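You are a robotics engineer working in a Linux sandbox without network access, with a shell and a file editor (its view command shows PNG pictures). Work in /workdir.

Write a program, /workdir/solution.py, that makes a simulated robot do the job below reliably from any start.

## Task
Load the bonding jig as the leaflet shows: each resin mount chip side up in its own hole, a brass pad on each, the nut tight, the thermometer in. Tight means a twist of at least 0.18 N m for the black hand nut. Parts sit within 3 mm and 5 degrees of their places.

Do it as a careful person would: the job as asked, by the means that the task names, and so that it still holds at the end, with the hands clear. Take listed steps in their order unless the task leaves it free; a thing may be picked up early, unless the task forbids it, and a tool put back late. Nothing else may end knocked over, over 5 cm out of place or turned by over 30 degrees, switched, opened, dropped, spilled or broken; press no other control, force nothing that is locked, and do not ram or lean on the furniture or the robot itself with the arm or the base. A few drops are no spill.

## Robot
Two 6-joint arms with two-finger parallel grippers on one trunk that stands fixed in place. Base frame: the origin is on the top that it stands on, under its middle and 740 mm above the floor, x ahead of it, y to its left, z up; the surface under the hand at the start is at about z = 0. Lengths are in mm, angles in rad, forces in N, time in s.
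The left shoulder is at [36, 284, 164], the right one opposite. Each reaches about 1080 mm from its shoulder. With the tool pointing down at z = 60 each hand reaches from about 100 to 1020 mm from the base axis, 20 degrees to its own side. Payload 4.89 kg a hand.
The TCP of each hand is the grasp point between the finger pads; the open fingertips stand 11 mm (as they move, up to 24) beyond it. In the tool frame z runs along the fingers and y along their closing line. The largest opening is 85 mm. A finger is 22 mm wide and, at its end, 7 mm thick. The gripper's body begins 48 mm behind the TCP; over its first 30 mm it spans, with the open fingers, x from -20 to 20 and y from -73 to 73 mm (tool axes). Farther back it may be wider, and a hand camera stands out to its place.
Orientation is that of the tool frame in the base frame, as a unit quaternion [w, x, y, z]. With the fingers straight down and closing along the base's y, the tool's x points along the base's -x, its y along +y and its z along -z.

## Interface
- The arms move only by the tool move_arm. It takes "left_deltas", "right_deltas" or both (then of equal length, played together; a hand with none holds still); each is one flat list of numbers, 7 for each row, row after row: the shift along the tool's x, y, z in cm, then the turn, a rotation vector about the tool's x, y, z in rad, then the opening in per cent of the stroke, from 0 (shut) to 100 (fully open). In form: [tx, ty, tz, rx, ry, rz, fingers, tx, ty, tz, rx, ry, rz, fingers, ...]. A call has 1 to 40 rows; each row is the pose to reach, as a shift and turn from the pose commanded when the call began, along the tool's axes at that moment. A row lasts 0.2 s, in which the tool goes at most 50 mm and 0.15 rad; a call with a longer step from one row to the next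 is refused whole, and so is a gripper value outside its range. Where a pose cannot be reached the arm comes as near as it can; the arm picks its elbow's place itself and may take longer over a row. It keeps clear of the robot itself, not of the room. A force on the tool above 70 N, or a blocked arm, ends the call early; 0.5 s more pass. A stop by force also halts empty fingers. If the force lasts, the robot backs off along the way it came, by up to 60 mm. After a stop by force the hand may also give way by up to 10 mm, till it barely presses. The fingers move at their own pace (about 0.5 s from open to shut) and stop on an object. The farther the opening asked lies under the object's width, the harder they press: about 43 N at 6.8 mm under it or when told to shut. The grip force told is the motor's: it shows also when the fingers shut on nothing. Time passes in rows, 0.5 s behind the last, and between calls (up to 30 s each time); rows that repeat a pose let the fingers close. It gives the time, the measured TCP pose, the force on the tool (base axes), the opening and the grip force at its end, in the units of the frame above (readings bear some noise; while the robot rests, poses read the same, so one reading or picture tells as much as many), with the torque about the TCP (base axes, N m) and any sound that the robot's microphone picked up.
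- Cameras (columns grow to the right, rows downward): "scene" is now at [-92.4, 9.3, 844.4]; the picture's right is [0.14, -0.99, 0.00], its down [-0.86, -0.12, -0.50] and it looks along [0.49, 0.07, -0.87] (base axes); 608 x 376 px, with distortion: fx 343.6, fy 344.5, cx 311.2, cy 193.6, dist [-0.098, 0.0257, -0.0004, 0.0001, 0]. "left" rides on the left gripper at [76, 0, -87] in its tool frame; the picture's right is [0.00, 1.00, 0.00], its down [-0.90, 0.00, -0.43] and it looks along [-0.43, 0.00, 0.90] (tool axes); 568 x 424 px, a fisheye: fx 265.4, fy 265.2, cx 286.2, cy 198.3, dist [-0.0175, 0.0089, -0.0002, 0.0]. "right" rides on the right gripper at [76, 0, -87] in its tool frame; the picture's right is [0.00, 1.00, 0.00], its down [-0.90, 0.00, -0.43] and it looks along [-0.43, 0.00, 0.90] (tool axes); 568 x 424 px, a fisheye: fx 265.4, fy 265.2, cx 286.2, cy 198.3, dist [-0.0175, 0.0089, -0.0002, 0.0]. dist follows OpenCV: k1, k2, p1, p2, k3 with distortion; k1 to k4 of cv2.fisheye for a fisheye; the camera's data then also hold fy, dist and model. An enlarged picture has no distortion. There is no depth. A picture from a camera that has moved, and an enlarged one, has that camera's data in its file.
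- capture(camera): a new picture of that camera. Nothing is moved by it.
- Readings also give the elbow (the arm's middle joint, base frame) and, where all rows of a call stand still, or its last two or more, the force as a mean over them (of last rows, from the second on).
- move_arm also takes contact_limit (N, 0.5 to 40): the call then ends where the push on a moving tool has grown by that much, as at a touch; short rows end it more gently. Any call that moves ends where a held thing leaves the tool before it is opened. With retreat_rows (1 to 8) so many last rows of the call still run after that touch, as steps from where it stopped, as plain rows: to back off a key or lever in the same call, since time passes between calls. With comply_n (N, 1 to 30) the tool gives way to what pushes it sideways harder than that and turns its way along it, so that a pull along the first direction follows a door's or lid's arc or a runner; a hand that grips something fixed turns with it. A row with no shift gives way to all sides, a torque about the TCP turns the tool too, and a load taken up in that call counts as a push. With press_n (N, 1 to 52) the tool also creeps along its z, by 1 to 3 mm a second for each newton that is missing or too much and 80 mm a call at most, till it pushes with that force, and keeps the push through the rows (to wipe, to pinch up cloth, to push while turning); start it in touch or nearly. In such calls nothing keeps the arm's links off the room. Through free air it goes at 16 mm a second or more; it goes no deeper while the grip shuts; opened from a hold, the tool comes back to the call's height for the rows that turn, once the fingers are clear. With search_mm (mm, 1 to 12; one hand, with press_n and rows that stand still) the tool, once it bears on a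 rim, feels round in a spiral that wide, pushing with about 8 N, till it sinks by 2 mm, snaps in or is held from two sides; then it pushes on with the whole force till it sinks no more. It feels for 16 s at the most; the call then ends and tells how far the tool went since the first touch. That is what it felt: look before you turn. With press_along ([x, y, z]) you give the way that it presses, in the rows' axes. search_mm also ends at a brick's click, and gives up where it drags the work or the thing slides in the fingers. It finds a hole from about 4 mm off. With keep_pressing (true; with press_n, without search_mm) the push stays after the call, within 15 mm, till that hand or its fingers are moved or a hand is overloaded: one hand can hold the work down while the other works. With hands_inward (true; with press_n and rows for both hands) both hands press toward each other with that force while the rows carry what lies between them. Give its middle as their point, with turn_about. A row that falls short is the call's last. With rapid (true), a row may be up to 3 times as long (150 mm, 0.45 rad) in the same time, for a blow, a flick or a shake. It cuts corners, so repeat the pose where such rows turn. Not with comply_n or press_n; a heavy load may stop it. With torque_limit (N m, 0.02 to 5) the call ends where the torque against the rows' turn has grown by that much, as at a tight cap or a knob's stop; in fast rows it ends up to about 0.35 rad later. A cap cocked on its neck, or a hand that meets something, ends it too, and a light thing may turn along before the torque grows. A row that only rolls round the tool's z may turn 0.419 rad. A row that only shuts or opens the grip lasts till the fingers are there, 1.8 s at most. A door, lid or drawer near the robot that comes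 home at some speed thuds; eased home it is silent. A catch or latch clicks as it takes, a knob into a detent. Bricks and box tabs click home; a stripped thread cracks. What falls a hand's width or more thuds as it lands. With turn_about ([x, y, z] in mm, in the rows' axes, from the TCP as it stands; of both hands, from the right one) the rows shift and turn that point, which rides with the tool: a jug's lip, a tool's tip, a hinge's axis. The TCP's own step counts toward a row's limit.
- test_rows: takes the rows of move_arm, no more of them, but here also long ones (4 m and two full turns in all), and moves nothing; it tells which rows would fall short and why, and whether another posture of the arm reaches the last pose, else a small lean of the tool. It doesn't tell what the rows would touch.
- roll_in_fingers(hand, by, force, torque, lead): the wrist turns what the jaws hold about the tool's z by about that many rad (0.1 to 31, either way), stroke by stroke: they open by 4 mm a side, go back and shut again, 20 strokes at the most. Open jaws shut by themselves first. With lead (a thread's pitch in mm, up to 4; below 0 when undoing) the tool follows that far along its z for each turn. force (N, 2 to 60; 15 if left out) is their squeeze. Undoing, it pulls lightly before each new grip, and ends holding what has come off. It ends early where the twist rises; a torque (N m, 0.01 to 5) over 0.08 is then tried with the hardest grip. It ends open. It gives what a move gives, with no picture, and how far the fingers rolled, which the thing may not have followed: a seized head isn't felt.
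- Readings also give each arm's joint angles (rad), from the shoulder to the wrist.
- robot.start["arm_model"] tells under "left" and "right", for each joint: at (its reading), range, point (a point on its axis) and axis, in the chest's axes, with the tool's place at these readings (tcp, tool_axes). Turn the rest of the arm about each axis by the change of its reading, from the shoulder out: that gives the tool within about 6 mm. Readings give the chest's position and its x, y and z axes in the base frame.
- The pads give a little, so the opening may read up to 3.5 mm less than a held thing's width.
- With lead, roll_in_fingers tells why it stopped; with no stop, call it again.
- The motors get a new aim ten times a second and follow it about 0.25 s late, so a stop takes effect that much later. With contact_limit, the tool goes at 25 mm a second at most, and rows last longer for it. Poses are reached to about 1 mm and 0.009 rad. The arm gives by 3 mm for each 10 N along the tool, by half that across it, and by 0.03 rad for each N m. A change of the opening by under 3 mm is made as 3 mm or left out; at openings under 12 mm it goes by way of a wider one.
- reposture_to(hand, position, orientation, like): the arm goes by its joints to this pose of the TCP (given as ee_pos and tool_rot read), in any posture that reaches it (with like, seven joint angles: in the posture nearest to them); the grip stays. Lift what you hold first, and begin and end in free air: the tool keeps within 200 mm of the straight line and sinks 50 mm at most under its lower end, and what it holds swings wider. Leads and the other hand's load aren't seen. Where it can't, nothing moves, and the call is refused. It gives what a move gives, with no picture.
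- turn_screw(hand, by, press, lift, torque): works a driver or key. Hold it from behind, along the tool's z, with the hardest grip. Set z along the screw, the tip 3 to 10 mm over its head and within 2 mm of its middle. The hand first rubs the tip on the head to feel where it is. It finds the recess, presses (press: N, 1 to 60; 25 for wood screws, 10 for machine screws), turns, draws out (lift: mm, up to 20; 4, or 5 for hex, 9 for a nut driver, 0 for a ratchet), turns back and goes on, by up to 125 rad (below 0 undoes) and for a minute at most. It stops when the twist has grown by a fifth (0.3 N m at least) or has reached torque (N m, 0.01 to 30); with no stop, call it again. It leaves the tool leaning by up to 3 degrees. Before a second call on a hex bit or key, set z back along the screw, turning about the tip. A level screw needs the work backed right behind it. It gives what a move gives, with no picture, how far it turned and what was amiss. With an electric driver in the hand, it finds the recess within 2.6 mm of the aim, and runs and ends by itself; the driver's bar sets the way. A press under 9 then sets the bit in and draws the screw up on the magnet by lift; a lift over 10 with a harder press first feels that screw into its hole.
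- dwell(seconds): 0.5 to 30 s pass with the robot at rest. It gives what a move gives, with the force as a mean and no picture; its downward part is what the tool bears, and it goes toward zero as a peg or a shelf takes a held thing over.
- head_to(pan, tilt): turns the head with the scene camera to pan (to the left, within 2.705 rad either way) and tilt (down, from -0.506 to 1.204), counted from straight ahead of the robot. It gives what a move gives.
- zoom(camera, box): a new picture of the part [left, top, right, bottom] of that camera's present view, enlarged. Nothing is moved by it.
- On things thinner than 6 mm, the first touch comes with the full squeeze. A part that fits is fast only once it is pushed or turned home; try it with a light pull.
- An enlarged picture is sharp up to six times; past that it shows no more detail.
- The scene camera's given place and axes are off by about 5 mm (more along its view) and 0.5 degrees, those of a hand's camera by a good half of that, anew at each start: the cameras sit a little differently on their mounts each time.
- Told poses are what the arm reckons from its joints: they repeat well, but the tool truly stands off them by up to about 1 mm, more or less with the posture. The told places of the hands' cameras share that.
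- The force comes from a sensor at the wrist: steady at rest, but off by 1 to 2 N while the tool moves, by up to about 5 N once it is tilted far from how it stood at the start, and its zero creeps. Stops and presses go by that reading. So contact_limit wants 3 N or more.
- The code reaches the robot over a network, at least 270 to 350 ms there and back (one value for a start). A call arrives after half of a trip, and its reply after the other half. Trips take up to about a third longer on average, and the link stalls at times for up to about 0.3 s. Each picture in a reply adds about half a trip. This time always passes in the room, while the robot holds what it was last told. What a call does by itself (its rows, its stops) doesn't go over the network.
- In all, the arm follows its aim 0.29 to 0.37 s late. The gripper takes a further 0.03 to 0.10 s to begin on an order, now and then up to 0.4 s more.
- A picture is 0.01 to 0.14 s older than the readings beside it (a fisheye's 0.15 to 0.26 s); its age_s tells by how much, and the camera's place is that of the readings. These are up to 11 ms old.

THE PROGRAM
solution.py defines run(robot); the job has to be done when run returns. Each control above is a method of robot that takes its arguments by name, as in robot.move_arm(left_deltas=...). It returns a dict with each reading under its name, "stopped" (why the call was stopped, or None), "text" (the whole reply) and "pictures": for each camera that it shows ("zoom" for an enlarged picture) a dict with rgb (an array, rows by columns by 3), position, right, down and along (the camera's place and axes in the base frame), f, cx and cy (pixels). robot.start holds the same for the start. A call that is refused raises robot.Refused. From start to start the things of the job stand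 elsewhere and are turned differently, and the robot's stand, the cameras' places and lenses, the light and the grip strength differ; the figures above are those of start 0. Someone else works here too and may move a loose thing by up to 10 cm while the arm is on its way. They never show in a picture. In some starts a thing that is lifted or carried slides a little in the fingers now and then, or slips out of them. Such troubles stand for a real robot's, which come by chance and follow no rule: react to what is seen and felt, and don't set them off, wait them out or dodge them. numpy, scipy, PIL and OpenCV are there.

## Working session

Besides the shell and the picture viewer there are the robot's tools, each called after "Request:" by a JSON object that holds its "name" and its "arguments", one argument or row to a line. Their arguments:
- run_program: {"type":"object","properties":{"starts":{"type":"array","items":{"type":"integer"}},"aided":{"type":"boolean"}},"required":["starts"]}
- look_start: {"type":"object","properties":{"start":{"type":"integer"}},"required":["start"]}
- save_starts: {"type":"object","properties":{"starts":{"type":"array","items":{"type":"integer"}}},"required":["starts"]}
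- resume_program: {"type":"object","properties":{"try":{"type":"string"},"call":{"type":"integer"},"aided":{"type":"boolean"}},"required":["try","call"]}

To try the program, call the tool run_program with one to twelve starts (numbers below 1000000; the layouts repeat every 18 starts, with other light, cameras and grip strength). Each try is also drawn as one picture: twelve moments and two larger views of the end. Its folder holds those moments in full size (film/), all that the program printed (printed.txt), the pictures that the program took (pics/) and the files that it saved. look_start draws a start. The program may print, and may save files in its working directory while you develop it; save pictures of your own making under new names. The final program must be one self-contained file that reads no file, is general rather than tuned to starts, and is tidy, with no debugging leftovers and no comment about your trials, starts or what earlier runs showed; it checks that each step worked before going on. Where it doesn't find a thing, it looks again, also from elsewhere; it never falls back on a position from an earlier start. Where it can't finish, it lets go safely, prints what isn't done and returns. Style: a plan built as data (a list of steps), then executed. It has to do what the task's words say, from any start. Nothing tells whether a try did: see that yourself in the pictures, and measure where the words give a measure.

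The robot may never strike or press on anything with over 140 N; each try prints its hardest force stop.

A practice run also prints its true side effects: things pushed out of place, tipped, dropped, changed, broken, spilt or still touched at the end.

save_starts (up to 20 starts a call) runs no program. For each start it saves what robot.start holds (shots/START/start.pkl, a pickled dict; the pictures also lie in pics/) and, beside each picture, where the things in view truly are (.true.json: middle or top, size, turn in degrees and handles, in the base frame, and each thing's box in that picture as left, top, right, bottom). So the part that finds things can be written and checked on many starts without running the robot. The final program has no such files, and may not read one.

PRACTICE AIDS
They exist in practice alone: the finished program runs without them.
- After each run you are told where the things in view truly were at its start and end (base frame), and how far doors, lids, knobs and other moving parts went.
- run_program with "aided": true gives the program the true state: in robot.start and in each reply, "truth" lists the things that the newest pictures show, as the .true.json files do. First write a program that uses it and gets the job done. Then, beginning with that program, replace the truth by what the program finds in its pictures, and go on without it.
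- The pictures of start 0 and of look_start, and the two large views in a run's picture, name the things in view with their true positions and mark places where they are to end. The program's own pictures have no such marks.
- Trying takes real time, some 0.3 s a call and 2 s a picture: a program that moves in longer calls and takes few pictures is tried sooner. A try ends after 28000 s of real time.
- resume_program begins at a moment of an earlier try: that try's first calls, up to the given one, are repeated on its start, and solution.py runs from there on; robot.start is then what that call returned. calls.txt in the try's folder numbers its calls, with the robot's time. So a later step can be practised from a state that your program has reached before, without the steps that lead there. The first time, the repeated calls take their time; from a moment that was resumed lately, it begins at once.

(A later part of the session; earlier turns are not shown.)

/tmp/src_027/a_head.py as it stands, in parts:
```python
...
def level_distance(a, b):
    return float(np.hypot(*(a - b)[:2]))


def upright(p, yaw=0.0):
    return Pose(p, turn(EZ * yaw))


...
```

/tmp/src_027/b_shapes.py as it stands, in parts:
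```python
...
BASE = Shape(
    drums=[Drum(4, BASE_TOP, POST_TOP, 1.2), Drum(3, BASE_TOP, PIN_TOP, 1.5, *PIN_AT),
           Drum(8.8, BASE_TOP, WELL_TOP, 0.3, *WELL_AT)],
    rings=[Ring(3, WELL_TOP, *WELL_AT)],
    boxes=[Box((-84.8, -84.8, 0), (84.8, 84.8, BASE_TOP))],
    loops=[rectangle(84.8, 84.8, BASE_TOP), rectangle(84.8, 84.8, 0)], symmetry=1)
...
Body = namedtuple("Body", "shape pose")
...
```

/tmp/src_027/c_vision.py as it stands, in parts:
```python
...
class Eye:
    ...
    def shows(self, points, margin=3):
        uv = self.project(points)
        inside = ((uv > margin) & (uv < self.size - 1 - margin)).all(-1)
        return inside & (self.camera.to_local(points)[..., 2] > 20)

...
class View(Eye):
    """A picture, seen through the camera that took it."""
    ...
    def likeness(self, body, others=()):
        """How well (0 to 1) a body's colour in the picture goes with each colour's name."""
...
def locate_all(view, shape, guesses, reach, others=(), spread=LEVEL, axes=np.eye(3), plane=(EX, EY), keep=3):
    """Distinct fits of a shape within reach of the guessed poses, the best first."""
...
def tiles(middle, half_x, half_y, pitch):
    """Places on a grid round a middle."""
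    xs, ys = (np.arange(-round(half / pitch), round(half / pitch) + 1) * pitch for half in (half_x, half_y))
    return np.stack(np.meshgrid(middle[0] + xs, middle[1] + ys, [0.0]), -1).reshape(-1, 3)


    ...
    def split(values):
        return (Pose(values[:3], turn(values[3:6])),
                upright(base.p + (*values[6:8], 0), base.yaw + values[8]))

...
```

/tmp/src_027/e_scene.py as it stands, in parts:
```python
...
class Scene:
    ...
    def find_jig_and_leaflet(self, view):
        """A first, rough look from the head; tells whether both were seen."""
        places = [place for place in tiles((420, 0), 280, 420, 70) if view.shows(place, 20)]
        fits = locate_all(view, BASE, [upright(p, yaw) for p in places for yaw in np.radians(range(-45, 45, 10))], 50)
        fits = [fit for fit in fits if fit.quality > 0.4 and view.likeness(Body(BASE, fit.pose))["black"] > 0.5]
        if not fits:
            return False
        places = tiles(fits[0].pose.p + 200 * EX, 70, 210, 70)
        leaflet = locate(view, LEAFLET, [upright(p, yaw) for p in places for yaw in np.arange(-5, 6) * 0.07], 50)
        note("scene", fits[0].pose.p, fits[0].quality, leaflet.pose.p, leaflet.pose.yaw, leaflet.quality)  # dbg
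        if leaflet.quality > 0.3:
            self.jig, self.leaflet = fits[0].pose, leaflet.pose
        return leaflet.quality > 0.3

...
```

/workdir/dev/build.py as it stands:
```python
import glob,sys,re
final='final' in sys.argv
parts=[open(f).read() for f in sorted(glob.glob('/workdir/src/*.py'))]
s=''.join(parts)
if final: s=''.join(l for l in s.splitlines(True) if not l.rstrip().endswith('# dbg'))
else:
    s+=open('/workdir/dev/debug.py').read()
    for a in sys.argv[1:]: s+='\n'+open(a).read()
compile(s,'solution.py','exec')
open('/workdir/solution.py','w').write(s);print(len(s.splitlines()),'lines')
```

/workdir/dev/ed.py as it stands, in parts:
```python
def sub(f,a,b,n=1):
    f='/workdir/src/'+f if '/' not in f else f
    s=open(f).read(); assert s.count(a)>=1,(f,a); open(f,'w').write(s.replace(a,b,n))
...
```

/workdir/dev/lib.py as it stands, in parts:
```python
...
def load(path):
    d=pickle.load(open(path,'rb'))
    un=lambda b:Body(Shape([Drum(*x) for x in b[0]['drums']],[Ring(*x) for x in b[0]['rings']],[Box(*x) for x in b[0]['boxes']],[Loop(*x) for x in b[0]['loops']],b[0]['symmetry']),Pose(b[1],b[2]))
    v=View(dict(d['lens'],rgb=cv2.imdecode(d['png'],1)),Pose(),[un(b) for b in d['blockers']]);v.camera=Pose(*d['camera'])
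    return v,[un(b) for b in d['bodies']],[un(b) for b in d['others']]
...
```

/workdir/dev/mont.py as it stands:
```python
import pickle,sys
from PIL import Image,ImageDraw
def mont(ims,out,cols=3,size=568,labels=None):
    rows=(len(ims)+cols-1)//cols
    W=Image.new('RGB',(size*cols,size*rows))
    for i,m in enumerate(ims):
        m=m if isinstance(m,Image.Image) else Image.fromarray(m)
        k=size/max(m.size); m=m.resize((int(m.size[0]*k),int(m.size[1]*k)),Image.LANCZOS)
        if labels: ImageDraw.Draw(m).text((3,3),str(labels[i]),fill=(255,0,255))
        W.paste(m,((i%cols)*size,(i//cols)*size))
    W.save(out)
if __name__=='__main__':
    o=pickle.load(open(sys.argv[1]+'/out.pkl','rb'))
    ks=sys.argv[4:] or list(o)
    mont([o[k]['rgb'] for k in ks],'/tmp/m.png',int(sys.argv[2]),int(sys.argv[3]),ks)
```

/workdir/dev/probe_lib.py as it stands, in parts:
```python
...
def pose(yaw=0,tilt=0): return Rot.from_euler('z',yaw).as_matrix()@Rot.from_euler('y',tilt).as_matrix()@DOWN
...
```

```bash
cd /workdir; python dev/sum.py 027 | cut -c1-190; ls runs/027_start28 runs/027_start28/film
```

```text
## 027_start19  391  961.7 1816 finished
43 survey 10 parts; 
70 survey 18 parts; 
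121 orange mount | confirm [1.08,-1.57,-0.39] 0.231 0.884 214
276 pad on the red mo | transfer right cost 3.191 hold 0 14 lean 0.700 0.700 tilt 0.000 0.000 [291,-78,38]
279 pad on the red mo | transfer right cost 3.167 hold 0 14 lean 0.700 0.700 tilt 0.000 0.000 [291,-78,38]
344 washer | confirm [-0.64,0.59,1.02] 3.152 0.890 175
383 thermometer | load [1.38,0.42,-2.55] [0.25,-0.01,0.00] 0.812 336 26.800
387 thermometer | STOPPED move_arm stopped in row 2 (right hand): it sank and bears again, or is held from two sides; the commanded pose is now the 
387 thermometer | searched [-0.96,0.68,0.32] [0.60,-0.70,0.30]
lowest {'scene': 0.53, 'leaflet': 0.63, 'examine': 0.69, 'jig': 0.66, 'load': 0.68, 'confirm': 0.81}
## 027_start20  389  951.7 1714 finished
37 survey 10 parts; 
65 survey 18 parts; 
133 green mount | confirm [-0.36,2.14,0.15] 0.091 0.935 218
342 washer | confirm [-0.25,0.28,-0.27] 3.253 0.838 170
382 thermometer | load [1.27,0.18,-2.35] [0.85,0.22,0.01] 0.775 336 26.900
lowest {'scene': 0.58, 'leaflet': 0.69, 'examine': 0.73, 'jig': 0.7, 'load': 0.76, 'confirm': 0.72}
## 027_start28  449 1095.3 1969 finished
34 survey 10 parts; 
65 survey 18 parts; 
181 red mount | load [-0.97,-0.00,4.76] [0.06,-0.02,0.03] 0.803 255 29.100
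231 pad on the green  | STOPPED move_arm stopped in row 15 (right hand): the held thing left the tool; the commanded pose is now the measured one
231 pad on the green  | SOUND {'heard': 'thud'}
231 pad on the green  | TROUBLE it slipped out of the fingers [314.70,-58.60,167.90]
231 again == place the pad on the green mount
260 survey 9 parts; 
339 pressure plate | load [-0.32,-0.71,4.67] [-0.01,0.20,-2.39] 0.781 265 29.900
354 buffer sleeve | STOPPED move_arm stopped in row 12 (right hand): the held thing left the tool; the commanded pose is now the measured one
354 buffer sleeve | SOUND {'heard': 'thud'}
354 buffer sleeve | TROUBLE it slipped out of the fingers [448.70,-197.40,156.80]
354 again == place the buffer sleeve
367 survey 4 parts; 
402 washer | confirm [-0.78,0.14,0.38] 2.934 0.883 174
lowest {'scene': 0.5, 'leaflet': 0.72, 'examine': 0.75, 'unreachable': 2, 'jig': 0.73, 'load': 0.73, 'confirm': 0.77}
## 027_start33  392  968.4 1755 finished
39 survey 10 parts; 
68 survey 18 parts; 
86 blue mount | transfer left cost 3.138 hold 0 30 lean 0.700 0.700 tilt 0.000 0.000 [248,-4,21]
89 blue mount | transfer left cost 3.105 hold 0 30 lean 0.700 0.700 tilt 0.000 0.000 [248,-4,21]
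345 washer | confirm [-0.44,-0.86,2.00] 2.790 0.864 174
385 thermometer | load [1.48,0.07,-2.24] [0.61,0.12,0.00] 0.768 333 26.900
lowest {'scene': 0.55, 'leaflet': 0.72, 'examine': 0.69, 'jig': 0.68, 'load': 0.72, 'confirm': 0.72}
runs/027_start28:
calls.txt
dbg
film
film.png
log.txt
pics
printed.txt
solution.py
state

runs/027_start28/film:
00_0s.png
01_43s.png
02_78s.png
03_120s.png
04_173s.png
05_246s.png
06_342s.png
07_478s.png
08_663s.png
09_784s.png
10_946s.png
11_1096s.png
```

View /workdir/runs/027_start28/film.png

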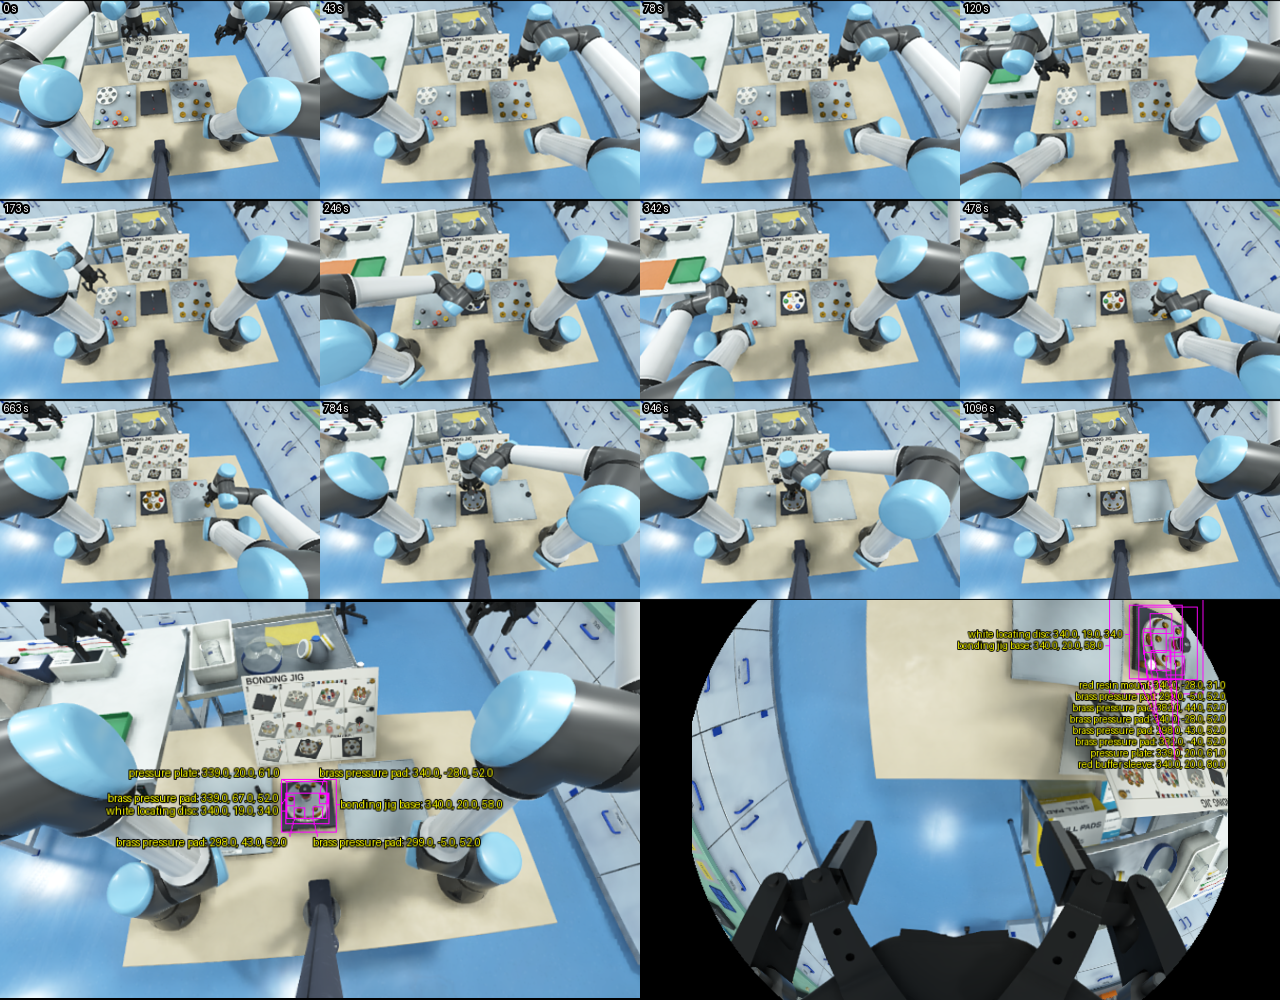

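Request:
{"name": "run_program", "arguments": {
  "starts": [21,27,49,42,40,41]
}}

```text
start 21: the program ran to its end; ended at 946 s after 392 calls; force stops 0; side effects: none; picture: runs/028_start21/film.png
truly, at the start (base frame, mm): bonding jig base middle [340.0, 70.0, 58.0], turned -90.0 degrees; white locating disc middle [414.0, 379.0, 21.0], turned -13.0 degrees; red resin mount middle [237.0, 320.0, 18.0], turned -90.0 degrees; black resin mount middle [294.0, 434.0, 18.0], turned 6.0 degrees; yellow resin mount middle [237.0, 245.0, 18.0], turned -90.0 degrees; green resin mount middle [210.0, 385.0, 18.0], turned -162.0 degrees; orange resin mount middle [286.0, 334.0, 18.0], turned -112.0 degrees; blue resin mount middle [215.0, 445.0, 20.0], turned 75.0 degrees; brass pressure pad middle [304.0, -105.0, 23.0], turned -90.0 degrees; brass pressure pad middle [304.0, -180.0, 23.0], turned -90.0 degrees; brass pressure pad middle [304.0, -236.0, 23.0], turned -118.0 degrees; brass pressure pad middle [236.0, -105.0, 23.0], turned -90.0 degrees; brass pressure pad middle [226.0, -193.0, 23.0], turned 5.0 degrees; brass pressure pad middle [236.0, -255.0, 23.0], turned -90.0 degrees; pressure plate middle [415.0, -118.0, 19.0], turned -90.0 degrees; red buffer sleeve middle [344.0, -298.0, 16.0], turned 170.0 degrees
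truly, at the end (base frame, mm): bonding jig base middle [340.0, 69.0, 58.0], turned -90.0 degrees; white locating disc middle [339.0, 69.0, 34.0], turned -90.0 degrees; red resin mount middle [339.0, 21.0, 31.0], turned -79.0 degrees; black resin mount middle [381.0, 45.0, 31.0], turned -27.0 degrees; yellow resin mount middle [381.0, 93.0, 31.0], turned -90.0 degrees; green resin mount middle [340.0, 116.0, 31.0], turned -99.0 degrees; orange resin mount middle [298.0, 93.0, 31.0], turned -143.0 degrees; blue resin mount middle [298.0, 45.0, 31.0], turned -76.0 degrees; brass pressure pad middle [297.0, 45.0, 52.0], turned -90.0 degrees; brass pressure pad middle [339.0, 117.0, 52.0], turned -89.0 degrees; brass pressure pad middle [381.0, 45.0, 52.0], turned -118.0 degrees; brass pressure pad middle [298.0, 94.0, 52.0], turned -91.0 degrees; brass pressure pad middle [381.0, 93.0, 52.0], turned 4.0 degrees; brass pressure pad middle [339.0, 21.0, 52.0], turned -90.0 degrees; pressure plate middle [340.0, 70.0, 61.0], turned -90.0 degrees; red buffer sleeve middle [339.0, 69.0, 80.0], turned 169.0 degrees
The jig is loaded.

start 27: the program ran to its end; ended at 1026 s after 429 calls; force stops 0; side effects: none; picture: runs/028_start27/film.png
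truly, at the start (base frame, mm): bonding jig base middle [390.0, 120.0, 58.0], turned -90.0 degrees; white locating disc middle [455.0, 405.0, 21.0], turned -90.0 degrees; red resin mount middle [273.0, 351.0, 18.0], turned -97.0 degrees; black resin mount middle [350.0, 445.0, 18.0], turned -90.0 degrees; yellow resin mount middle [287.0, 295.0, 18.0], turned -90.0 degrees; green resin mount middle [350.0, 295.0, 18.0], turned -90.0 degrees; orange resin mount middle [350.0, 370.0, 18.0], turned -90.0 degrees; blue resin mount middle [277.0, 482.0, 18.0], turned 28.0 degrees; brass pressure pad middle [359.0, -59.0, 23.0], turned -91.0 degrees; brass pressure pad middle [359.0, -134.0, 23.0], turned -91.0 degrees; brass pressure pad middle [375.0, -246.0, 23.0], turned -53.0 degrees; brass pressure pad middle [291.0, -58.0, 23.0], turned -91.0 degrees; brass pressure pad middle [291.0, -133.0, 23.0], turned -91.0 degrees; brass pressure pad middle [290.0, -208.0, 23.0], turned -91.0 degrees; pressure plate middle [470.0, -73.0, 19.0], turned -91.0 degrees; red buffer sleeve middle [509.0, -180.0, 16.0], turned -91.0 degrees
truly, at the end (base frame, mm): bonding jig base middle [390.0, 120.0, 58.0], turned -90.0 degrees; white locating disc middle [389.0, 120.0, 34.0], turned -90.0 degrees; red resin mount middle [389.0, 72.0, 31.0], turned -100.0 degrees; black resin mount middle [430.0, 97.0, 31.0], turned -137.0 degrees; yellow resin mount middle [431.0, 144.0, 31.0], turned -91.0 degrees; green resin mount middle [389.0, 169.0, 31.0], turned -120.0 degrees; orange resin mount middle [347.0, 145.0, 31.0], turned -152.0 degrees; blue resin mount middle [348.0, 96.0, 31.0], turned -71.0 degrees; brass pressure pad middle [347.0, 97.0, 52.0], turned -91.0 degrees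; brass pressure pad middle [390.0, 169.0, 52.0], turned -91.0 degrees; brass pressure pad middle [389.0, 72.0, 52.0], turned -9.0 degrees; brass pressure pad middle [348.0, 145.0, 52.0], turned -92.0 degrees; brass pressure pad middle [431.0, 144.0, 52.0], turned -67.0 degrees; brass pressure pad middle [430.0, 96.0, 52.0], turned -92.0 degrees; pressure plate middle [390.0, 120.0, 61.0], turned -90.0 degrees; red buffer sleeve middle [389.0, 120.0, 80.0], turned -93.0 degrees
While trying to place the blue mount: it slipped out of the fingers
The jig is loaded.

start 49: the program ran to its end; ended at 932 s after 390 calls; force stops 0; side effects: none; picture: runs/028_start49/film.png
truly, at the start (base frame, mm): bonding jig base middle [340.0, 20.0, 58.0], turned -90.0 degrees; white locating disc middle [405.0, 305.0, 21.0], turned -90.0 degrees; red resin mount middle [237.0, 270.0, 18.0], turned -90.0 degrees; black resin mount middle [300.0, 345.0, 18.0], turned -90.0 degrees; yellow resin mount middle [237.0, 195.0, 18.0], turned -90.0 degrees; green resin mount middle [300.0, 195.0, 18.0], turned -90.0 degrees; orange resin mount middle [293.0, 278.0, 18.0], turned -85.0 degrees; blue resin mount middle [237.0, 345.0, 18.0], turned -90.0 degrees; brass pressure pad middle [311.0, -172.0, 23.0], turned -90.0 degrees; brass pressure pad middle [311.0, -247.0, 23.0], turned -90.0 degrees; brass pressure pad middle [312.0, -322.0, 23.0], turned -90.0 degrees; brass pressure pad middle [243.0, -172.0, 23.0], turned -90.0 degrees; brass pressure pad middle [243.0, -247.0, 23.0], turned -90.0 degrees; brass pressure pad middle [241.0, -307.0, 23.0], turned 13.0 degrees; pressure plate middle [422.0, -184.0, 19.0], turned -90.0 degrees; red buffer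 sleeve middle [361.0, -366.0, 16.0], turned 39.0 degrees
truly, at the end (base frame, mm): bonding jig base middle [339.0, 19.0, 58.0], turned -90.0 degrees; white locating disc middle [339.0, 20.0, 34.0], turned -90.0 degrees; red resin mount middle [339.0, -28.0, 31.0], turned 178.0 degrees; black resin mount middle [380.0, -4.0, 31.0], turned -135.0 degrees; yellow resin mount middle [380.0, 43.0, 31.0], turned -94.0 degrees; green resin mount middle [339.0, 67.0, 31.0], turned -107.0 degrees; orange resin mount middle [297.0, 44.0, 31.0], turned -85.0 degrees; blue resin mount middle [297.0, -4.0, 31.0], turned -137.0 degrees; brass pressure pad middle [297.0, -4.0, 52.0], turned -89.0 degrees; brass pressure pad middle [339.0, 67.0, 52.0], turned -60.0 degrees; brass pressure pad middle [380.0, -4.0, 52.0], turned -90.0 degrees; brass pressure pad middle [297.0, 44.0, 52.0], turned -91.0 degrees; brass pressure pad middle [380.0, 43.0, 52.0], turned -90.0 degrees; brass pressure pad middle [338.0, -28.0, 52.0], turned 29.0 degrees; pressure plate middle [339.0, 19.0, 61.0], turned -90.0 degrees; red buffer sleeve middle [339.0, 19.0, 80.0], turned 38.0 degrees
The jig is loaded.

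start 42: the program ran to its end; ended at 991 s after 388 calls; force stops 0; side effects: none; picture: runs/028_start42/film.png
truly, at the start (base frame, mm): bonding jig base middle [340.0, 20.0, 58.0], turned -90.0 degrees; white locating disc middle [405.0, 305.0, 21.0], turned -90.0 degrees; red resin mount middle [237.0, 270.0, 18.0], turned -90.0 degrees; black resin mount middle [288.0, 347.0, 18.0], turned -79.0 degrees; yellow resin mount middle [237.0, 195.0, 18.0], turned -90.0 degrees; green resin mount middle [300.0, 195.0, 18.0], turned -90.0 degrees; orange resin mount middle [300.0, 270.0, 18.0], turned -90.0 degrees; blue resin mount middle [237.0, 345.0, 18.0], turned -90.0 degrees; brass pressure pad middle [304.0, -155.0, 23.0], turned -90.0 degrees; brass pressure pad middle [304.0, -230.0, 23.0], turned -90.0 degrees; brass pressure pad middle [293.0, -291.0, 23.0], turned 20.0 degrees; brass pressure pad middle [236.0, -155.0, 23.0], turned -90.0 degrees; brass pressure pad middle [254.0, -224.0, 23.0], turned -90.0 degrees; brass pressure pad middle [227.0, -334.0, 23.0], turned 179.0 degrees; pressure plate middle [415.0, -168.0, 19.0], turned -90.0 degrees; red buffer sleeve middle [455.0, -275.0, 16.0], turned -90.0 degrees
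truly, at the end (base frame, mm): bonding jig base middle [339.0, 19.0, 58.0], turned -90.0 degrees; white locating disc middle [338.0, 19.0, 34.0], turned -91.0 degrees; red resin mount middle [338.0, -29.0, 31.0], turned -64.0 degrees; black resin mount middle [380.0, -4.0, 31.0], turned -125.0 degrees; yellow resin mount middle [380.0, 43.0, 31.0], turned -91.0 degrees; green resin mount middle [339.0, 68.0, 31.0], turned -118.0 degrees; orange resin mount middle [297.0, 44.0, 31.0], turned -88.0 degrees; blue resin mount middle [297.0, -4.0, 31.0], turned -136.0 degrees; brass pressure pad middle [297.0, -4.0, 52.0], turned -89.0 degrees; brass pressure pad middle [339.0, 68.0, 52.0], turned -59.0 degrees; brass pressure pad middle [381.0, -4.0, 52.0], turned 20.0 degrees; brass pressure pad middle [297.0, 44.0, 52.0], turned -90.0 degrees; brass pressure pad middle [380.0, 44.0, 52.0], turned -89.0 degrees; brass pressure pad middle [339.0, -29.0, 52.0], turned -165.0 degrees; pressure plate middle [339.0, 19.0, 61.0], turned -90.0 degrees; red buffer sleeve middle [339.0, 20.0, 80.0], turned -91.0 degrees
The jig is loaded.

start 40: the program ran to its end; ended at 1026 s after 426 calls; force stops 0; side effects: none; picture: runs/028_start40/film.png
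truly, at the start (base frame, mm): bonding jig base middle [290.0, 120.0, 58.0], turned -90.0 degrees; white locating disc middle [355.0, 405.0, 21.0], turned -90.0 degrees; black resin mount middle [247.0, 482.0, 18.0], turned 32.0 degrees; yellow resin mount middle [187.0, 295.0, 18.0], turned -90.0 degrees; green resin mount middle [250.0, 295.0, 18.0], turned -90.0 degrees; orange resin mount middle [250.0, 370.0, 18.0], turned -90.0 degrees; blue resin mount middle [187.0, 445.0, 18.0], turned -90.0 degrees; brass pressure pad middle [254.0, -55.0, 23.0], turned -90.0 degrees; brass pressure pad middle [254.0, -130.0, 23.0], turned -90.0 degrees; brass pressure pad middle [254.0, -205.0, 23.0], turned -90.0 degrees; brass pressure pad middle [186.0, -55.0, 23.0], turned -90.0 degrees; brass pressure pad middle [186.0, -130.0, 23.0], turned -90.0 degrees; brass pressure pad middle [186.0, -205.0, 23.0], turned -90.0 degrees; pressure plate middle [365.0, -68.0, 19.0], turned -90.0 degrees; red buffer sleeve middle [312.0, -249.0, 16.0], turned -167.0 degrees; thick washer middle [395.0, -233.0, 11.0], turned -90.0 degrees
truly, at the end (base frame, mm): bonding jig base middle [290.0, 120.0, 58.0], turned -90.0 degrees; white locating disc middle [290.0, 119.0, 34.0], turned -90.0 degrees; red resin mount middle [290.0, 71.0, 31.0], turned 169.0 degrees; black resin mount middle [332.0, 95.0, 31.0], turned -13.0 degrees; yellow resin mount middle [331.0, 143.0, 31.0], turned -48.0 degrees; green resin mount middle [290.0, 167.0, 31.0], turned -124.0 degrees; orange resin mount middle [248.0, 144.0, 31.0], turned 152.0 degrees; blue resin mount middle [248.0, 96.0, 31.0], turned 179.0 degrees; brass pressure pad middle [248.0, 96.0, 52.0], turned -74.0 degrees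; brass pressure pad middle [291.0, 168.0, 52.0], turned -90.0 degrees; brass pressure pad middle [331.0, 96.0, 52.0], turned -90.0 degrees; brass pressure pad middle [248.0, 144.0, 52.0], turned -91.0 degrees; brass pressure pad middle [332.0, 143.0, 52.0], turned -62.0 degrees; brass pressure pad middle [289.0, 71.0, 52.0], turned -46.0 degrees; pressure plate middle [290.0, 120.0, 61.0], turned -90.0 degrees; red buffer sleeve middle [290.0, 120.0, 80.0], turned -168.0 degrees
While trying to place the hand nut: the fingers did not get hold of it
The jig is loaded.

start 41: the program ran to its end; ended at 1032 s after 420 calls; force stops 0; side effects: none; picture: runs/028_start41/film.png
truly, at the start (base frame, mm): bonding jig base middle [290.0, 20.0, 58.0], turned -90.0 degrees; white locating disc middle [355.0, 305.0, 21.0], turned -90.0 degrees; red resin mount middle [187.0, 270.0, 18.0], turned -90.0 degrees; black resin mount middle [233.0, 355.0, 18.0], turned 20.0 degrees; yellow resin mount middle [187.0, 195.0, 18.0], turned -90.0 degrees; green resin mount middle [250.0, 195.0, 18.0], turned -90.0 degrees; orange resin mount middle [233.0, 275.0, 18.0], turned -99.0 degrees; blue resin mount middle [184.0, 329.0, 18.0], turned -178.0 degrees; brass pressure pad middle [254.0, -155.0, 23.0], turned -90.0 degrees; brass pressure pad middle [254.0, -230.0, 23.0], turned -90.0 degrees; brass pressure pad middle [254.0, -305.0, 23.0], turned -90.0 degrees; brass pressure pad middle [186.0, -155.0, 23.0], turned -90.0 degrees; brass pressure pad middle [189.0, -213.0, 23.0], turned 22.0 degrees; brass pressure pad middle [186.0, -305.0, 23.0], turned -90.0 degrees; pressure plate middle [365.0, -168.0, 19.0], turned -90.0 degrees; red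 buffer sleeve middle [405.0, -275.0, 16.0], turned -90.0 degrees
truly, at the end (base frame, mm): bonding jig base middle [289.0, 19.0, 58.0], turned -90.0 degrees; white locating disc middle [289.0, 20.0, 34.0], turned -90.0 degrees; red resin mount middle [290.0, -28.0, 31.0], turned -163.0 degrees; black resin mount middle [330.0, -4.0, 31.0], turned 17.0 degrees; yellow resin mount middle [331.0, 44.0, 31.0], turned -75.0 degrees; green resin mount middle [290.0, 68.0, 31.0], turned -92.0 degrees; orange resin mount middle [248.0, 44.0, 31.0], turned 140.0 degrees; blue resin mount middle [248.0, -4.0, 31.0], turned 32.0 degrees; brass pressure pad middle [248.0, -4.0, 52.0], turned -89.0 degrees; brass pressure pad middle [331.0, 44.0, 52.0], turned -89.0 degrees; brass pressure pad middle [331.0, -4.0, 52.0], turned -119.0 degrees; brass pressure pad middle [248.0, 44.0, 52.0], turned -91.0 degrees; brass pressure pad middle [290.0, 68.0, 52.0], turned 22.0 degrees; brass pressure pad middle [289.0, -27.0, 52.0], turned -91.0 degrees; pressure plate middle [289.0, 20.0, 61.0], turned -90.0 degrees; red buffer sleeve middle [289.0, 20.0, 80.0], turned -92.0 degrees
While trying to place the pad on the red mount: it slipped out of the fingers
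The jig is loaded.
```

```bash
cd /workdir; python dev/sum.py 028 | grep -v "^[0-9]* survey [0-9]* parts; $" | cut -c1-170; grep -n -B6 -A3 "did not get hold" runs/028_start40/log.txt | cut -c1-200; grep "survey \[" runs/028_start40/log.txt | tail -1 | cut -c1-300
```

```text
## 028_start21  392  946.3 1844 finished
65 survey 18 parts; 2blue[214,447,10]/10/0.84
85 blue mount | transfer left cost 2.051 hold 0 30 lean 0.506 0.400 tilt 0.168 0.000 [298,46,21]
87 blue mount | examine [214.29,447.14,10.14] [-0.08,-0.03,-0.22] 9.024 0.877 blue
89 blue mount | transfer left cost 2.002 hold 0 30 lean 0.496 0.400 tilt 0.157 0.000 [298,46,21]
lowest {'scene': 0.46, 'leaflet': 0.75, 'examine': 0.72, 'jig': 0.71, 'load': 0.72, 'confirm': 0.75, 'unreachable': 6}
## 028_start27  429 1026.4 1954 finished
68 survey 19 parts; 7pale[511,550,13]/89/0.61
94 blue mount | STOPPED move_arm stopped in row 31 (left hand): the held thing left the tool; the commanded pose is now the measured one
94 blue mount | SOUND {'heard': 'thud'}
94 blue mount | TROUBLE it slipped out of the fingers [347.20,94.40,162.70]
94 again == place the blue mount
121 survey 18 parts; 7pale[511,550,13]/89/0.61
381 washer | confirm [-0.29,0.39,0.99] 3.023 0.888 172
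411 thermometer | transfer left cost 4.101 hold 0 27 lean 0.758 0.800 tilt 1.558 0.000 [458,52,23]
413 thermometer | examine [515.03,551.82,13.08] [4.06,1.61,0.53] 90.079 0.864 pale
414 thermometer | transfer left cost 3.801 hold 0 27 lean 0.772 0.800 tilt 1.572 0.000 [458,52,23]
422 thermometer | load [2.36,-0.10,-1.60] [-0.02,0.04,-0.05] 0.894 284 26.400
lowest {'scene': 0.54, 'leaflet': 0.71, 'examine': 0.76, 'jig': 0.69, 'load': 0.74, 'confirm': 0.76}
## 028_start40  426 1026.0 1967 finished
96 blue mount | transfer left cost 3.040 hold 0 30 lean 0.700 0.700 tilt 0.000 0.000 [248,97,21]
99 blue mount | transfer left cost 3.051 hold 0 30 lean 0.700 0.700 tilt 0.000 0.000 [248,97,21]
106 blue mount | load [1.83,0.58,1.37] [-0.05,3.88,-0.10] 0.817 189 30.000
183 red mount | transfer left cost 3.249 hold 0 30 lean 0.700 0.700 tilt 0.000 0.000 [290,73,21]
187 red mount | transfer left cost 3.823 hold 0 30 lean 0.800 0.800 tilt 0.000 0.000 [290,73,21]
355 washer | confirm [0.15,-0.93,2.12] 0.749 0.944 175
363 hand nut | TROUBLE the fingers did not get hold of it [311.70,-169.90,34.50]
363 again == place the hand nut
lowest {'scene': 0.55, 'leaflet': 0.8, 'examine': 0.7, 'jig': 0.66, 'load': 0.7, 'confirm': 0.68, 'unreachable': 3}
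## 028_start41  420 1031.3 1947 finished
282 pad on the red mo | STOPPED move_arm stopped in row 13 (right hand): the held thing left the tool; the commanded pose is now the measured one
282 pad on the red mo | TROUBLE it slipped out of the fingers [234.50,-177.50,149]
282 again == place the pad on the red mount
373 washer | confirm [-0.92,0.20,1.82] 1.731 0.850 175
lowest {'scene': 0.49, 'leaflet': 0.82, 'examine': 0.76, 'jig': 0.64, 'load': 0.73, 'confirm': 0.79}
## 028_start42  388  990.4 1853 finished
38 survey 10 parts; 3brass[227,-334,8]/0/0.60
64 survey 18 parts; 3brass[227,-334,8]/0/0.60
341 washer | confirm [-0.43,-0.83,0.83] 4.059 0.891 174
lowest {'scene': 0.55, 'leaflet': 0.82, 'examine': 0.7, 'jig': 0.67, 'load': 0.68, 'confirm': 0.69}
## 028_start49  390  931.9 1812 finished
66 survey 19 parts; 7pale[179,332,0]/0/0.59
343 washer | confirm [-0.38,-1.49,2.36] 2.663 0.827 174
lowest {'scene': 0.45, 'leaflet': 0.66, 'examine': 0.69, 'jig': 0.66, 'load': 0.76, 'confirm': 0.78}
527- 355  717.7 1164 == place the hand nut
528- 356  717.7 1165 transfer right cost 0.553 hold 0 36.700 lean 0.000 0.000 tilt 0.000 0.000 [291,121,101]
529- 358  722.9 1169 examine [311.69,-170.11,8.00] [-0.43,-0.07,0.00] 0.000 0.846 black
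530- 358  722.9 1169       pic dbg/123_examine
531- 359  722.9 1170 transfer right cost 0.546 hold 0 36.700 lean 0.000 0.000 tilt 0.000 0.000 [291,121,101]
532- 363  731.6 1176 grip 0.000 [0.01,0.21,-0.14] [0.70,-0.20,0.10]
533: 363  731.6 1176 TROUBLE the fingers did not get hold of it [311.70,-169.90,34.50]
534- 363  731.6 1176 == place the hand nut
535- 367  738.8 1183 spot [151.70,-253.90,18] 0.518
536- 368  738.8 1185 chip 6.375
 379  738.8 1243 survey [311.70,-169.90,0] ((6 black [374,-163,8] 0 0.870) (7 pale [356,280,8] 0 0.740))
```

```bash
cd /workdir; ls runs/028_start49/pics | head -5; cat runs/028_start49/pics/$(ls runs/028_start49/pics | grep scene.json | head -1) | head -c 600; grep -h " scene \[" runs/0*/log.txt | awk '{print $6}' | sort -n | tr '\n' ' '
```

```text
000_left.json
000_left.png
000_right.json
000_right.png
000_scene.json
{"position": [-95.3, 2.9, 841.0], "right": [0.0461, -0.9989, 0.0], "down": [-0.8899, -0.0411, -0.4543], "along": [0.4538, 0.021, -0.8909], "f": 267.0, "cx": 311.2, "cy": 193.6, "fy": 267.7, "dist": [-0.098, 0.0257, -0.0004, 0.0001, 0], "model": "radial", "age_s": 0.044}0.452 0.457 0.463 0.470 0.470 0.475 0.488 0.490 0.494 0.494 0.498 0.499 0.500 0.501 0.514 0.515 0.520 0.521 0.521 0.527 0.528 0.528 0.536 0.542 0.543 0.544 0.546 0.547 0.547 0.547 0.547 0.547 0.548 0.550 0.551 0.551 0.553 0.554 0.557 0.581 0.590 0.607 0.636 0.652 0.725 
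```

```bash
cd /workdir; cat > dev/t_scene.py <<'E'
import sys,json,time; sys.path.insert(0,'/workdir/dev')
from lib import *
for run in sorted(r for a in sys.argv[1:] for r in glob.glob(f'/workdir/runs/{a}*')):
    f=sorted(glob.glob(run+'/pics/*_scene.json'))[1]
    d=json.load(open(f)); d['rgb']=cv2.imread(f[:-4]+'png')[...,::-1].copy(); view=View(d)
    places=[p for p in tiles((420,0),280,420,70) if view.shows(p,20)]
    fits=locate_all(view,BASE,[upright(p,yaw) for p in places for yaw in np.radians(range(-45,45,10))],50,keep=8)
    true=pickle.load(open(sorted(glob.glob(run+'/state/02*.pkl'))[0],'rb'))['jig'][0]
    print(run[-11:],'f%.0f'%d['f'],' '.join('%s%.2f/b%.1f'%('*' if level_distance(x.pose.p,true)<25 else '',x.quality,view.likeness(Body(BASE,x.pose))['black']) for x in fits[:6]))
E
python dev/t_scene.py 028 027 022 021
```

```text
021_start26 f326 *0.55/b0.7 *0.54/b0.6 *0.48/b0.7 0.27/b0.0 0.24/b0.9 0.23/b0.0
021_start29 f312 *0.55/b1.0 *0.55/b1.0 *0.55/b1.0 *0.55/b1.0 *0.55/b1.0 0.28/b1.0
021_start36 f284 *0.52/b1.0 *0.52/b1.0 0.26/b0.0 0.24/b0.0 0.21/b0.0 0.21/b0.0
021_start43 f281 *0.56/b1.0 *0.55/b1.0 *0.55/b1.0 0.27/b0.0 0.25/b1.0 0.21/b0.0
022_start34 f307 *0.61/b1.0 *0.60/b1.0 *0.60/b1.0 0.27/b0.0 0.25/b0.0 0.25/b0.0
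022_start35 f347 *0.54/b0.9 *0.54/b0.9 *0.54/b0.9 *0.52/b0.9 *0.38/b1.0 0.27/b0.0
022_start47 f340 *0.55/b1.0 *0.54/b1.0 *0.54/b1.0 *0.54/b1.0 *0.49/b1.0 0.23/b0.0
022_start61 f284 *0.50/b1.0 *0.50/b1.0 *0.47/b1.0 0.27/b0.0 0.27/b1.0 0.22/b0.0
027_start19 f331 *0.52/b0.7 *0.41/b0.7 *0.40/b0.6 *0.29/b0.7 *0.24/b0.6 0.20/b0.0
027_start20 f293 *0.58/b1.0 *0.58/b1.0 *0.58/b1.0 *0.37/b1.0 0.23/b0.0 0.22/b0.0
027_start28 f274 *0.50/b1.0 *0.50/b1.0 *0.49/b1.0 0.27/b0.0 *0.24/b1.0 0.22/b0.0
027_start33 f293 *0.55/b1.0 *0.55/b1.0 *0.55/b1.0 0.23/b0.0 0.22/b0.0 0.21/b0.0
028_start21 f268 *0.46/b1.0 *0.45/b1.0 *0.34/b1.0 0.24/b0.0 0.24/b1.0 0.22/b0.0
028_start27 f305 *0.54/b1.0 *0.54/b1.0 *0.53/b1.0 *0.53/b1.0 *0.53/b1.0 *0.33/b1.0
028_start40 f279 *0.55/b1.0 *0.55/b1.0 0.24/b0.0 0.23/b0.0 0.22/b0.0 0.22/b0.0
028_start41 f282 *0.49/b1.0 *0.46/b1.0 0.30/b0.5 0.26/b0.0 0.22/b0.0 0.21/b0.1
028_start42 f322 *0.55/b1.0 *0.54/b1.0 0.29/b0.0 0.26/b1.0 0.21/b0.0 0.21/b0.0
028_start49 f267 *0.45/b0.6 *0.45/b0.6 0.25/b0.0 0.25/b1.0 0.23/b0.0 0.22/b0.0
```

```bash
cd /workdir; python - <<'E'
import glob,re,numpy as np,collections
ch=collections.defaultdict(list); cal=[]; fj=[]
for f in sorted(glob.glob('runs/0[12][0-9]_*/log.txt')):
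    if f[5:8]<'016': continue
    L=[l.split()[3:] for l in open(f)]; step=''
    for i,w in enumerate(L):
        if not w: continue
        if w[0]=='==': step=' '.join(w[1:])
        if w[0]=='chip' and i>1 and ('confirm' in L[i-2][:1]+L[i-1][:1] or L[i-1][:1]==['load']): ch[step.split()[2]].append(round(float(w[1])))
        if w[0]=='calibrated': cal+= [float(x) for x in re.findall(r'\((0\.\d+) \[',' '.join(w))]; 
        if w[0]=='calibrated': fj+= [round(float(np.linalg.norm(eval(x))),2) for x in re.findall(r'\(0\.\d+ (\[.*?\])',' '.join(w))]
for k,v in ch.items(): print(k,len(v),sorted(v)[:8])
print(sorted(cal)[:8], sorted(fj)[-6:])
E
grep -h "find_jig" runs/0{18,19,2}*/log.txt | awk '{print $NF}' | sort -n | head -6 | tr '\n' ' '
```

```text
blue 53 [31, 34, 34, 38, 45, 53, 55, 55]
orange 52 [57, 59, 62, 64, 64, 65, 67, 67]
green 59 [28, 34, 37, 39, 41, 43, 45, 46]
yellow 50 [57, 58, 61, 64, 65, 67, 68, 69]
black 50 [42, 71, 72, 73, 74, 75, 80, 81]
red 50 [51, 59, 66, 67, 70, 73, 75, 75]
[0.74, 0.74, 0.75, 0.75, 0.75, 0.76, 0.76, 0.76] [0.44, 0.46, 0.46, 0.47, 0.47, 0.49]
0.729 0.744 0.753 0.757 0.768 0.772 
```

```bash
cd /workdir; python - <<'E'
import sys; sys.path.insert(0,'dev')
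from ed import *
sub('e_scene.py','''fit.quality > 0.4 and view.likeness(Body(BASE, fit.pose))["black"] > 0.5]''','''fit.quality > 0.34 and view.likeness(Body(BASE, fit.pose))["black"] > 0.25]''')
E
cat dev/x_drop.py dev/d020.py; grep -h "TROUBLE\|DROP" runs/0{19,20}*/log.txt | cut -c1-130 | head -50
```

```text
"""Recovery practice: MODE(job) -> 'tilt' (parts are let go leaning, over a tray) or 'slip' (let go on the way)."""
import random as _random


def tilt_drops(job, rnd):
    for name, lean, height in DROPS:
        step = next(s for s in PLAN if s.part == name)
        seen = job.seek(step)
        relief, shape = job.scene.relief(seen), seen.kind.shape
        spot = job.scene.free_spots(relief, shape.radius)[0]
        yaws = rnd.sample(range(8), 8)
        goals = [Goal(0.3 * k, resting(shape, tipped(y * np.pi / 4, lean), spot + EZ * height)) for k, y in enumerate(yaws)]
        transfer = job.choose(relief, transfers(list(job.arms), relief, seen, shifting_holds(seen.kind), goals))
        if not transfer:
            note("TROUBLE no drop", name)
            continue
        try:
            job.pick(transfer)
            job.arm.travel(transfer.place, job.scene.relief())
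            seen.pose, seen.quality = resting(shape, transfer.goal.pose.R, spot), 0.0
            job.scene.loose.append(seen)
            job.let_go(70)
            note("TROUBLE dropped", name, spot)
        except Trouble as t:
            note("TROUBLE in drop", t)
    job.scene.loose = []
    for side in (-1, 1):
        job.survey(job.scene.jig.p + side * 255 * EY)
    dump(job)


def arm_slips(job, rnd):
    todo, now, plain_place, plain_follow = dict(SLIPS), {}, Job.place, Arm.follow

    def place(self, step):
        now["part"] = step.part
        return plain_place(self, step)

    def follow(self, legs, step=38):
        if self.load and len(legs) == 3 and now.get("part") in todo:
            share = rnd.uniform(*todo.pop(now["part"]))
            poses = [pose for leg in legs if max(apart(leg(0), leg(1)) / (0.1, 1e-3)) > 1 for pose in paced(leg, step)]
            cut = min(len(poses), max(1, round(share * len(poses))))
            path = (poses + [poses[-1]] * 3)[:cut + 3][-40:]
            rows = self.rows(path)
            key = self.name + "_deltas"
            for k in range(len(path) - 3, len(path)):
                rows[key][7 * k + 6] = min(100, (self.width + 14) / 0.85)
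            self.read(self.robot.move_arm(**rows))
            self.load = None
            self.set_opening(0)
            raise Trouble("let go on purpose")
        return plain_follow(self, legs, step)

    back, plain_measure = set(BACK), Job.measure_load

    def measure_load(self):
        plain_measure(self)
        if now.get("part") in back:
            back.remove(now["part"])
            raise Trouble("put back on purpose")

    Job.place, Arm.follow, Job.measure_load = place, follow, measure_load


def run(robot):
    robot = Logged(robot)
    job = Job(robot)
    job.execute(PLAN[:3])
    rnd = _random.Random(int(job.scene.jig.p[0] * 1000))
    (tilt_drops if MODE(job) == "tilt" else arm_slips)(job, rnd)
    print("left:", [str(s) for s in job.execute(PLAN[:LAST])])
    job.make_safe()
    job.park()
    finish()
MODE=lambda job: "slip"
SLIPS={"pad on the red mount":(0.75,1),"buffer sleeve":(0.5,0.8),"washer":(0.6,1),"hand nut":(0.6,1),"thermometer":(0.3,1)}
BACK=["locating disc","orange mount","pad on the green mount","pressure plate","washer","thermometer"]
LAST=99
  74  175.5  268 TROUBLE dropped blue mount [359.88,159.29,7]
  74  175.5  269 TROUBLE no drop orange mount
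  83  204.1  305 TROUBLE dropped pad on the blue mount [299.93,-190.30,8.00]
  83  204.1  306 TROUBLE no drop pad on the orange mount
  92  231.1  347 TROUBLE dropped buffer sleeve [439.94,168.84,8.00]
  92  231.1  348 TROUBLE no drop hand nut
 366  777.8 1252 TROUBLE the fingers did not get hold of it [243,-389.40,48.60]
 478 1010.2 1622 TROUBLE it slipped out of the fingers [415.20,-216.10,112.90]
  72  169.7  257 TROUBLE let go on purpose [408.30,355.50,165.20]
 167  340.9  538 TROUBLE let go on purpose [297.70,124.30,161]
 380  822.6 1403 TROUBLE let go on purpose [420.50,255.30,142.30]
 487 1035.2 1766 TROUBLE let go on purpose [340.80,185.70,170]
 582 1242.6 2133 TROUBLE let go on purpose [356.80,8.80,162.60]
 712 1529.1 2558 TROUBLE let go on purpose [435.70,23.30,128.80]
 779 1684.9 2823 TROUBLE let go on purpose [339.60,118.70,219.50]
 806 1693.2 2957 TROUBLE there is no way to take hold of it [359.10,118.50,289.80]
 832 1765.7 3117 TROUBLE there is no way to take hold of it [378.90,118.30,289.90]
 860 1843.5 3298 TROUBLE there is no way to take hold of it [399.70,119.10,290]
 888 1931.7 3488 TROUBLE there is no way to take hold of it [419.20,119,290]
 917 2021.6 3632 TROUBLE there is no way to take hold of it [438.80,119.40,289.70]
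 942 2097.8 3768 TROUBLE there is no way to take hold of it [458.80,119.80,289.70]
 968 2170.7 3917 TROUBLE there is no way to take hold of it [479.20,119.70,289.20]
 995 2251.8 4072 TROUBLE there is no way to take hold of it [498.40,119.70,290.20]
1041 2408.1 4340 TROUBLE there is no way to take hold of it [360.50,-136.10,289.80]
  89  204.7  313 TROUBLE put back on purpose [381,208,167.60]
 158  344.4  521 TROUBLE put back on purpose [203.20,186.40,163.20]
 335  688.3 1100 TROUBLE put back on purpose [349.30,168.40,169.20]
 433  899.1 1403 TROUBLE let go on purpose [350,72.30,171.10]
 497 1024.8 1615 TROUBLE put back on purpose [288.90,-0.20,164]
 540 1122.5 1768 TROUBLE the fingers did not get hold of it [239.30,-68.40,40.60]
 585 1215.5 1908 TROUBLE let go on purpose [316.10,60.30,158.90]
 665 1417.7 2193 TROUBLE let go on purpose [296.80,112.90,154]
 696 1496.2 2288 TROUBLE put back on purpose [289.40,121.10,155.30]
 743 1606.0 2430 TROUBLE let go on purpose [290.80,110.40,156.60]
 814 1923.1 3156 TROUBLE let go on purpose [356.80,52.50,175.80]
 859 2013.7 3287 TROUBLE put back on purpose [360.40,42.60,178.40]
  80  189.1  277 TROUBLE put back on purpose [381.70,103.70,168.80]
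 153  346.7  512 TROUBLE put back on purpose [206.50,87.10,162.80]
 334  711.5 1016 TROUBLE put back on purpose [290,69,169.90]
 439  961.7 1443 TROUBLE let go on purpose [293.50,-88.60,171.50]
 498 1073.9 1631 TROUBLE put back on purpose [290.20,141.50,165.10]
 557 1218.3 1842 TROUBLE let go on purpose [346.10,-53.20,156.40]
 603 1326.4 2002 TROUBLE it sits badly in the fingers [289.20,20.80,159]
 655 1465.6 2218 TROUBLE let go on purpose [349.70,-103.90,154.80]
 686 1537.3 2312 TROUBLE it slipped out of the fingers [363.10,-184.20,140.40]
 712 1583.8 2378 TROUBLE put back on purpose [289.10,21.30,155.60]
 763 1712.7 2553 TROUBLE let go on purpose [289.60,21.20,158]
 822 2004.0 3243 TROUBLE let go on purpose [357.20,-46.60,176.40]
 981 2423.9 3986 TROUBLE it was not found [340.50,-397.20,288.60]
1131 2796.2 4596 TROUBLE it was not found [337.80,-399.70,290.30]
```

```bash
cd /workdir; cat > dev/d029.py <<'E'
MODE=lambda job: "slip"
SLIPS={"locating disc":(0.3,1),"yellow mount":(0.75,1),"pad on the black mount":(0.75,1),"pressure plate":(0.3,1),"buffer sleeve":(0.5,1),"washer":(0.5,1),"hand nut":(0.5,1),"thermometer":(0.3,1)}
BACK=[]
LAST=99
E
python dev/build.py dev/x_drop.py dev/d029.py; rm -rf /tmp/src_029; cp -r src /tmp/src_029
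```

```text
2053 lines
```

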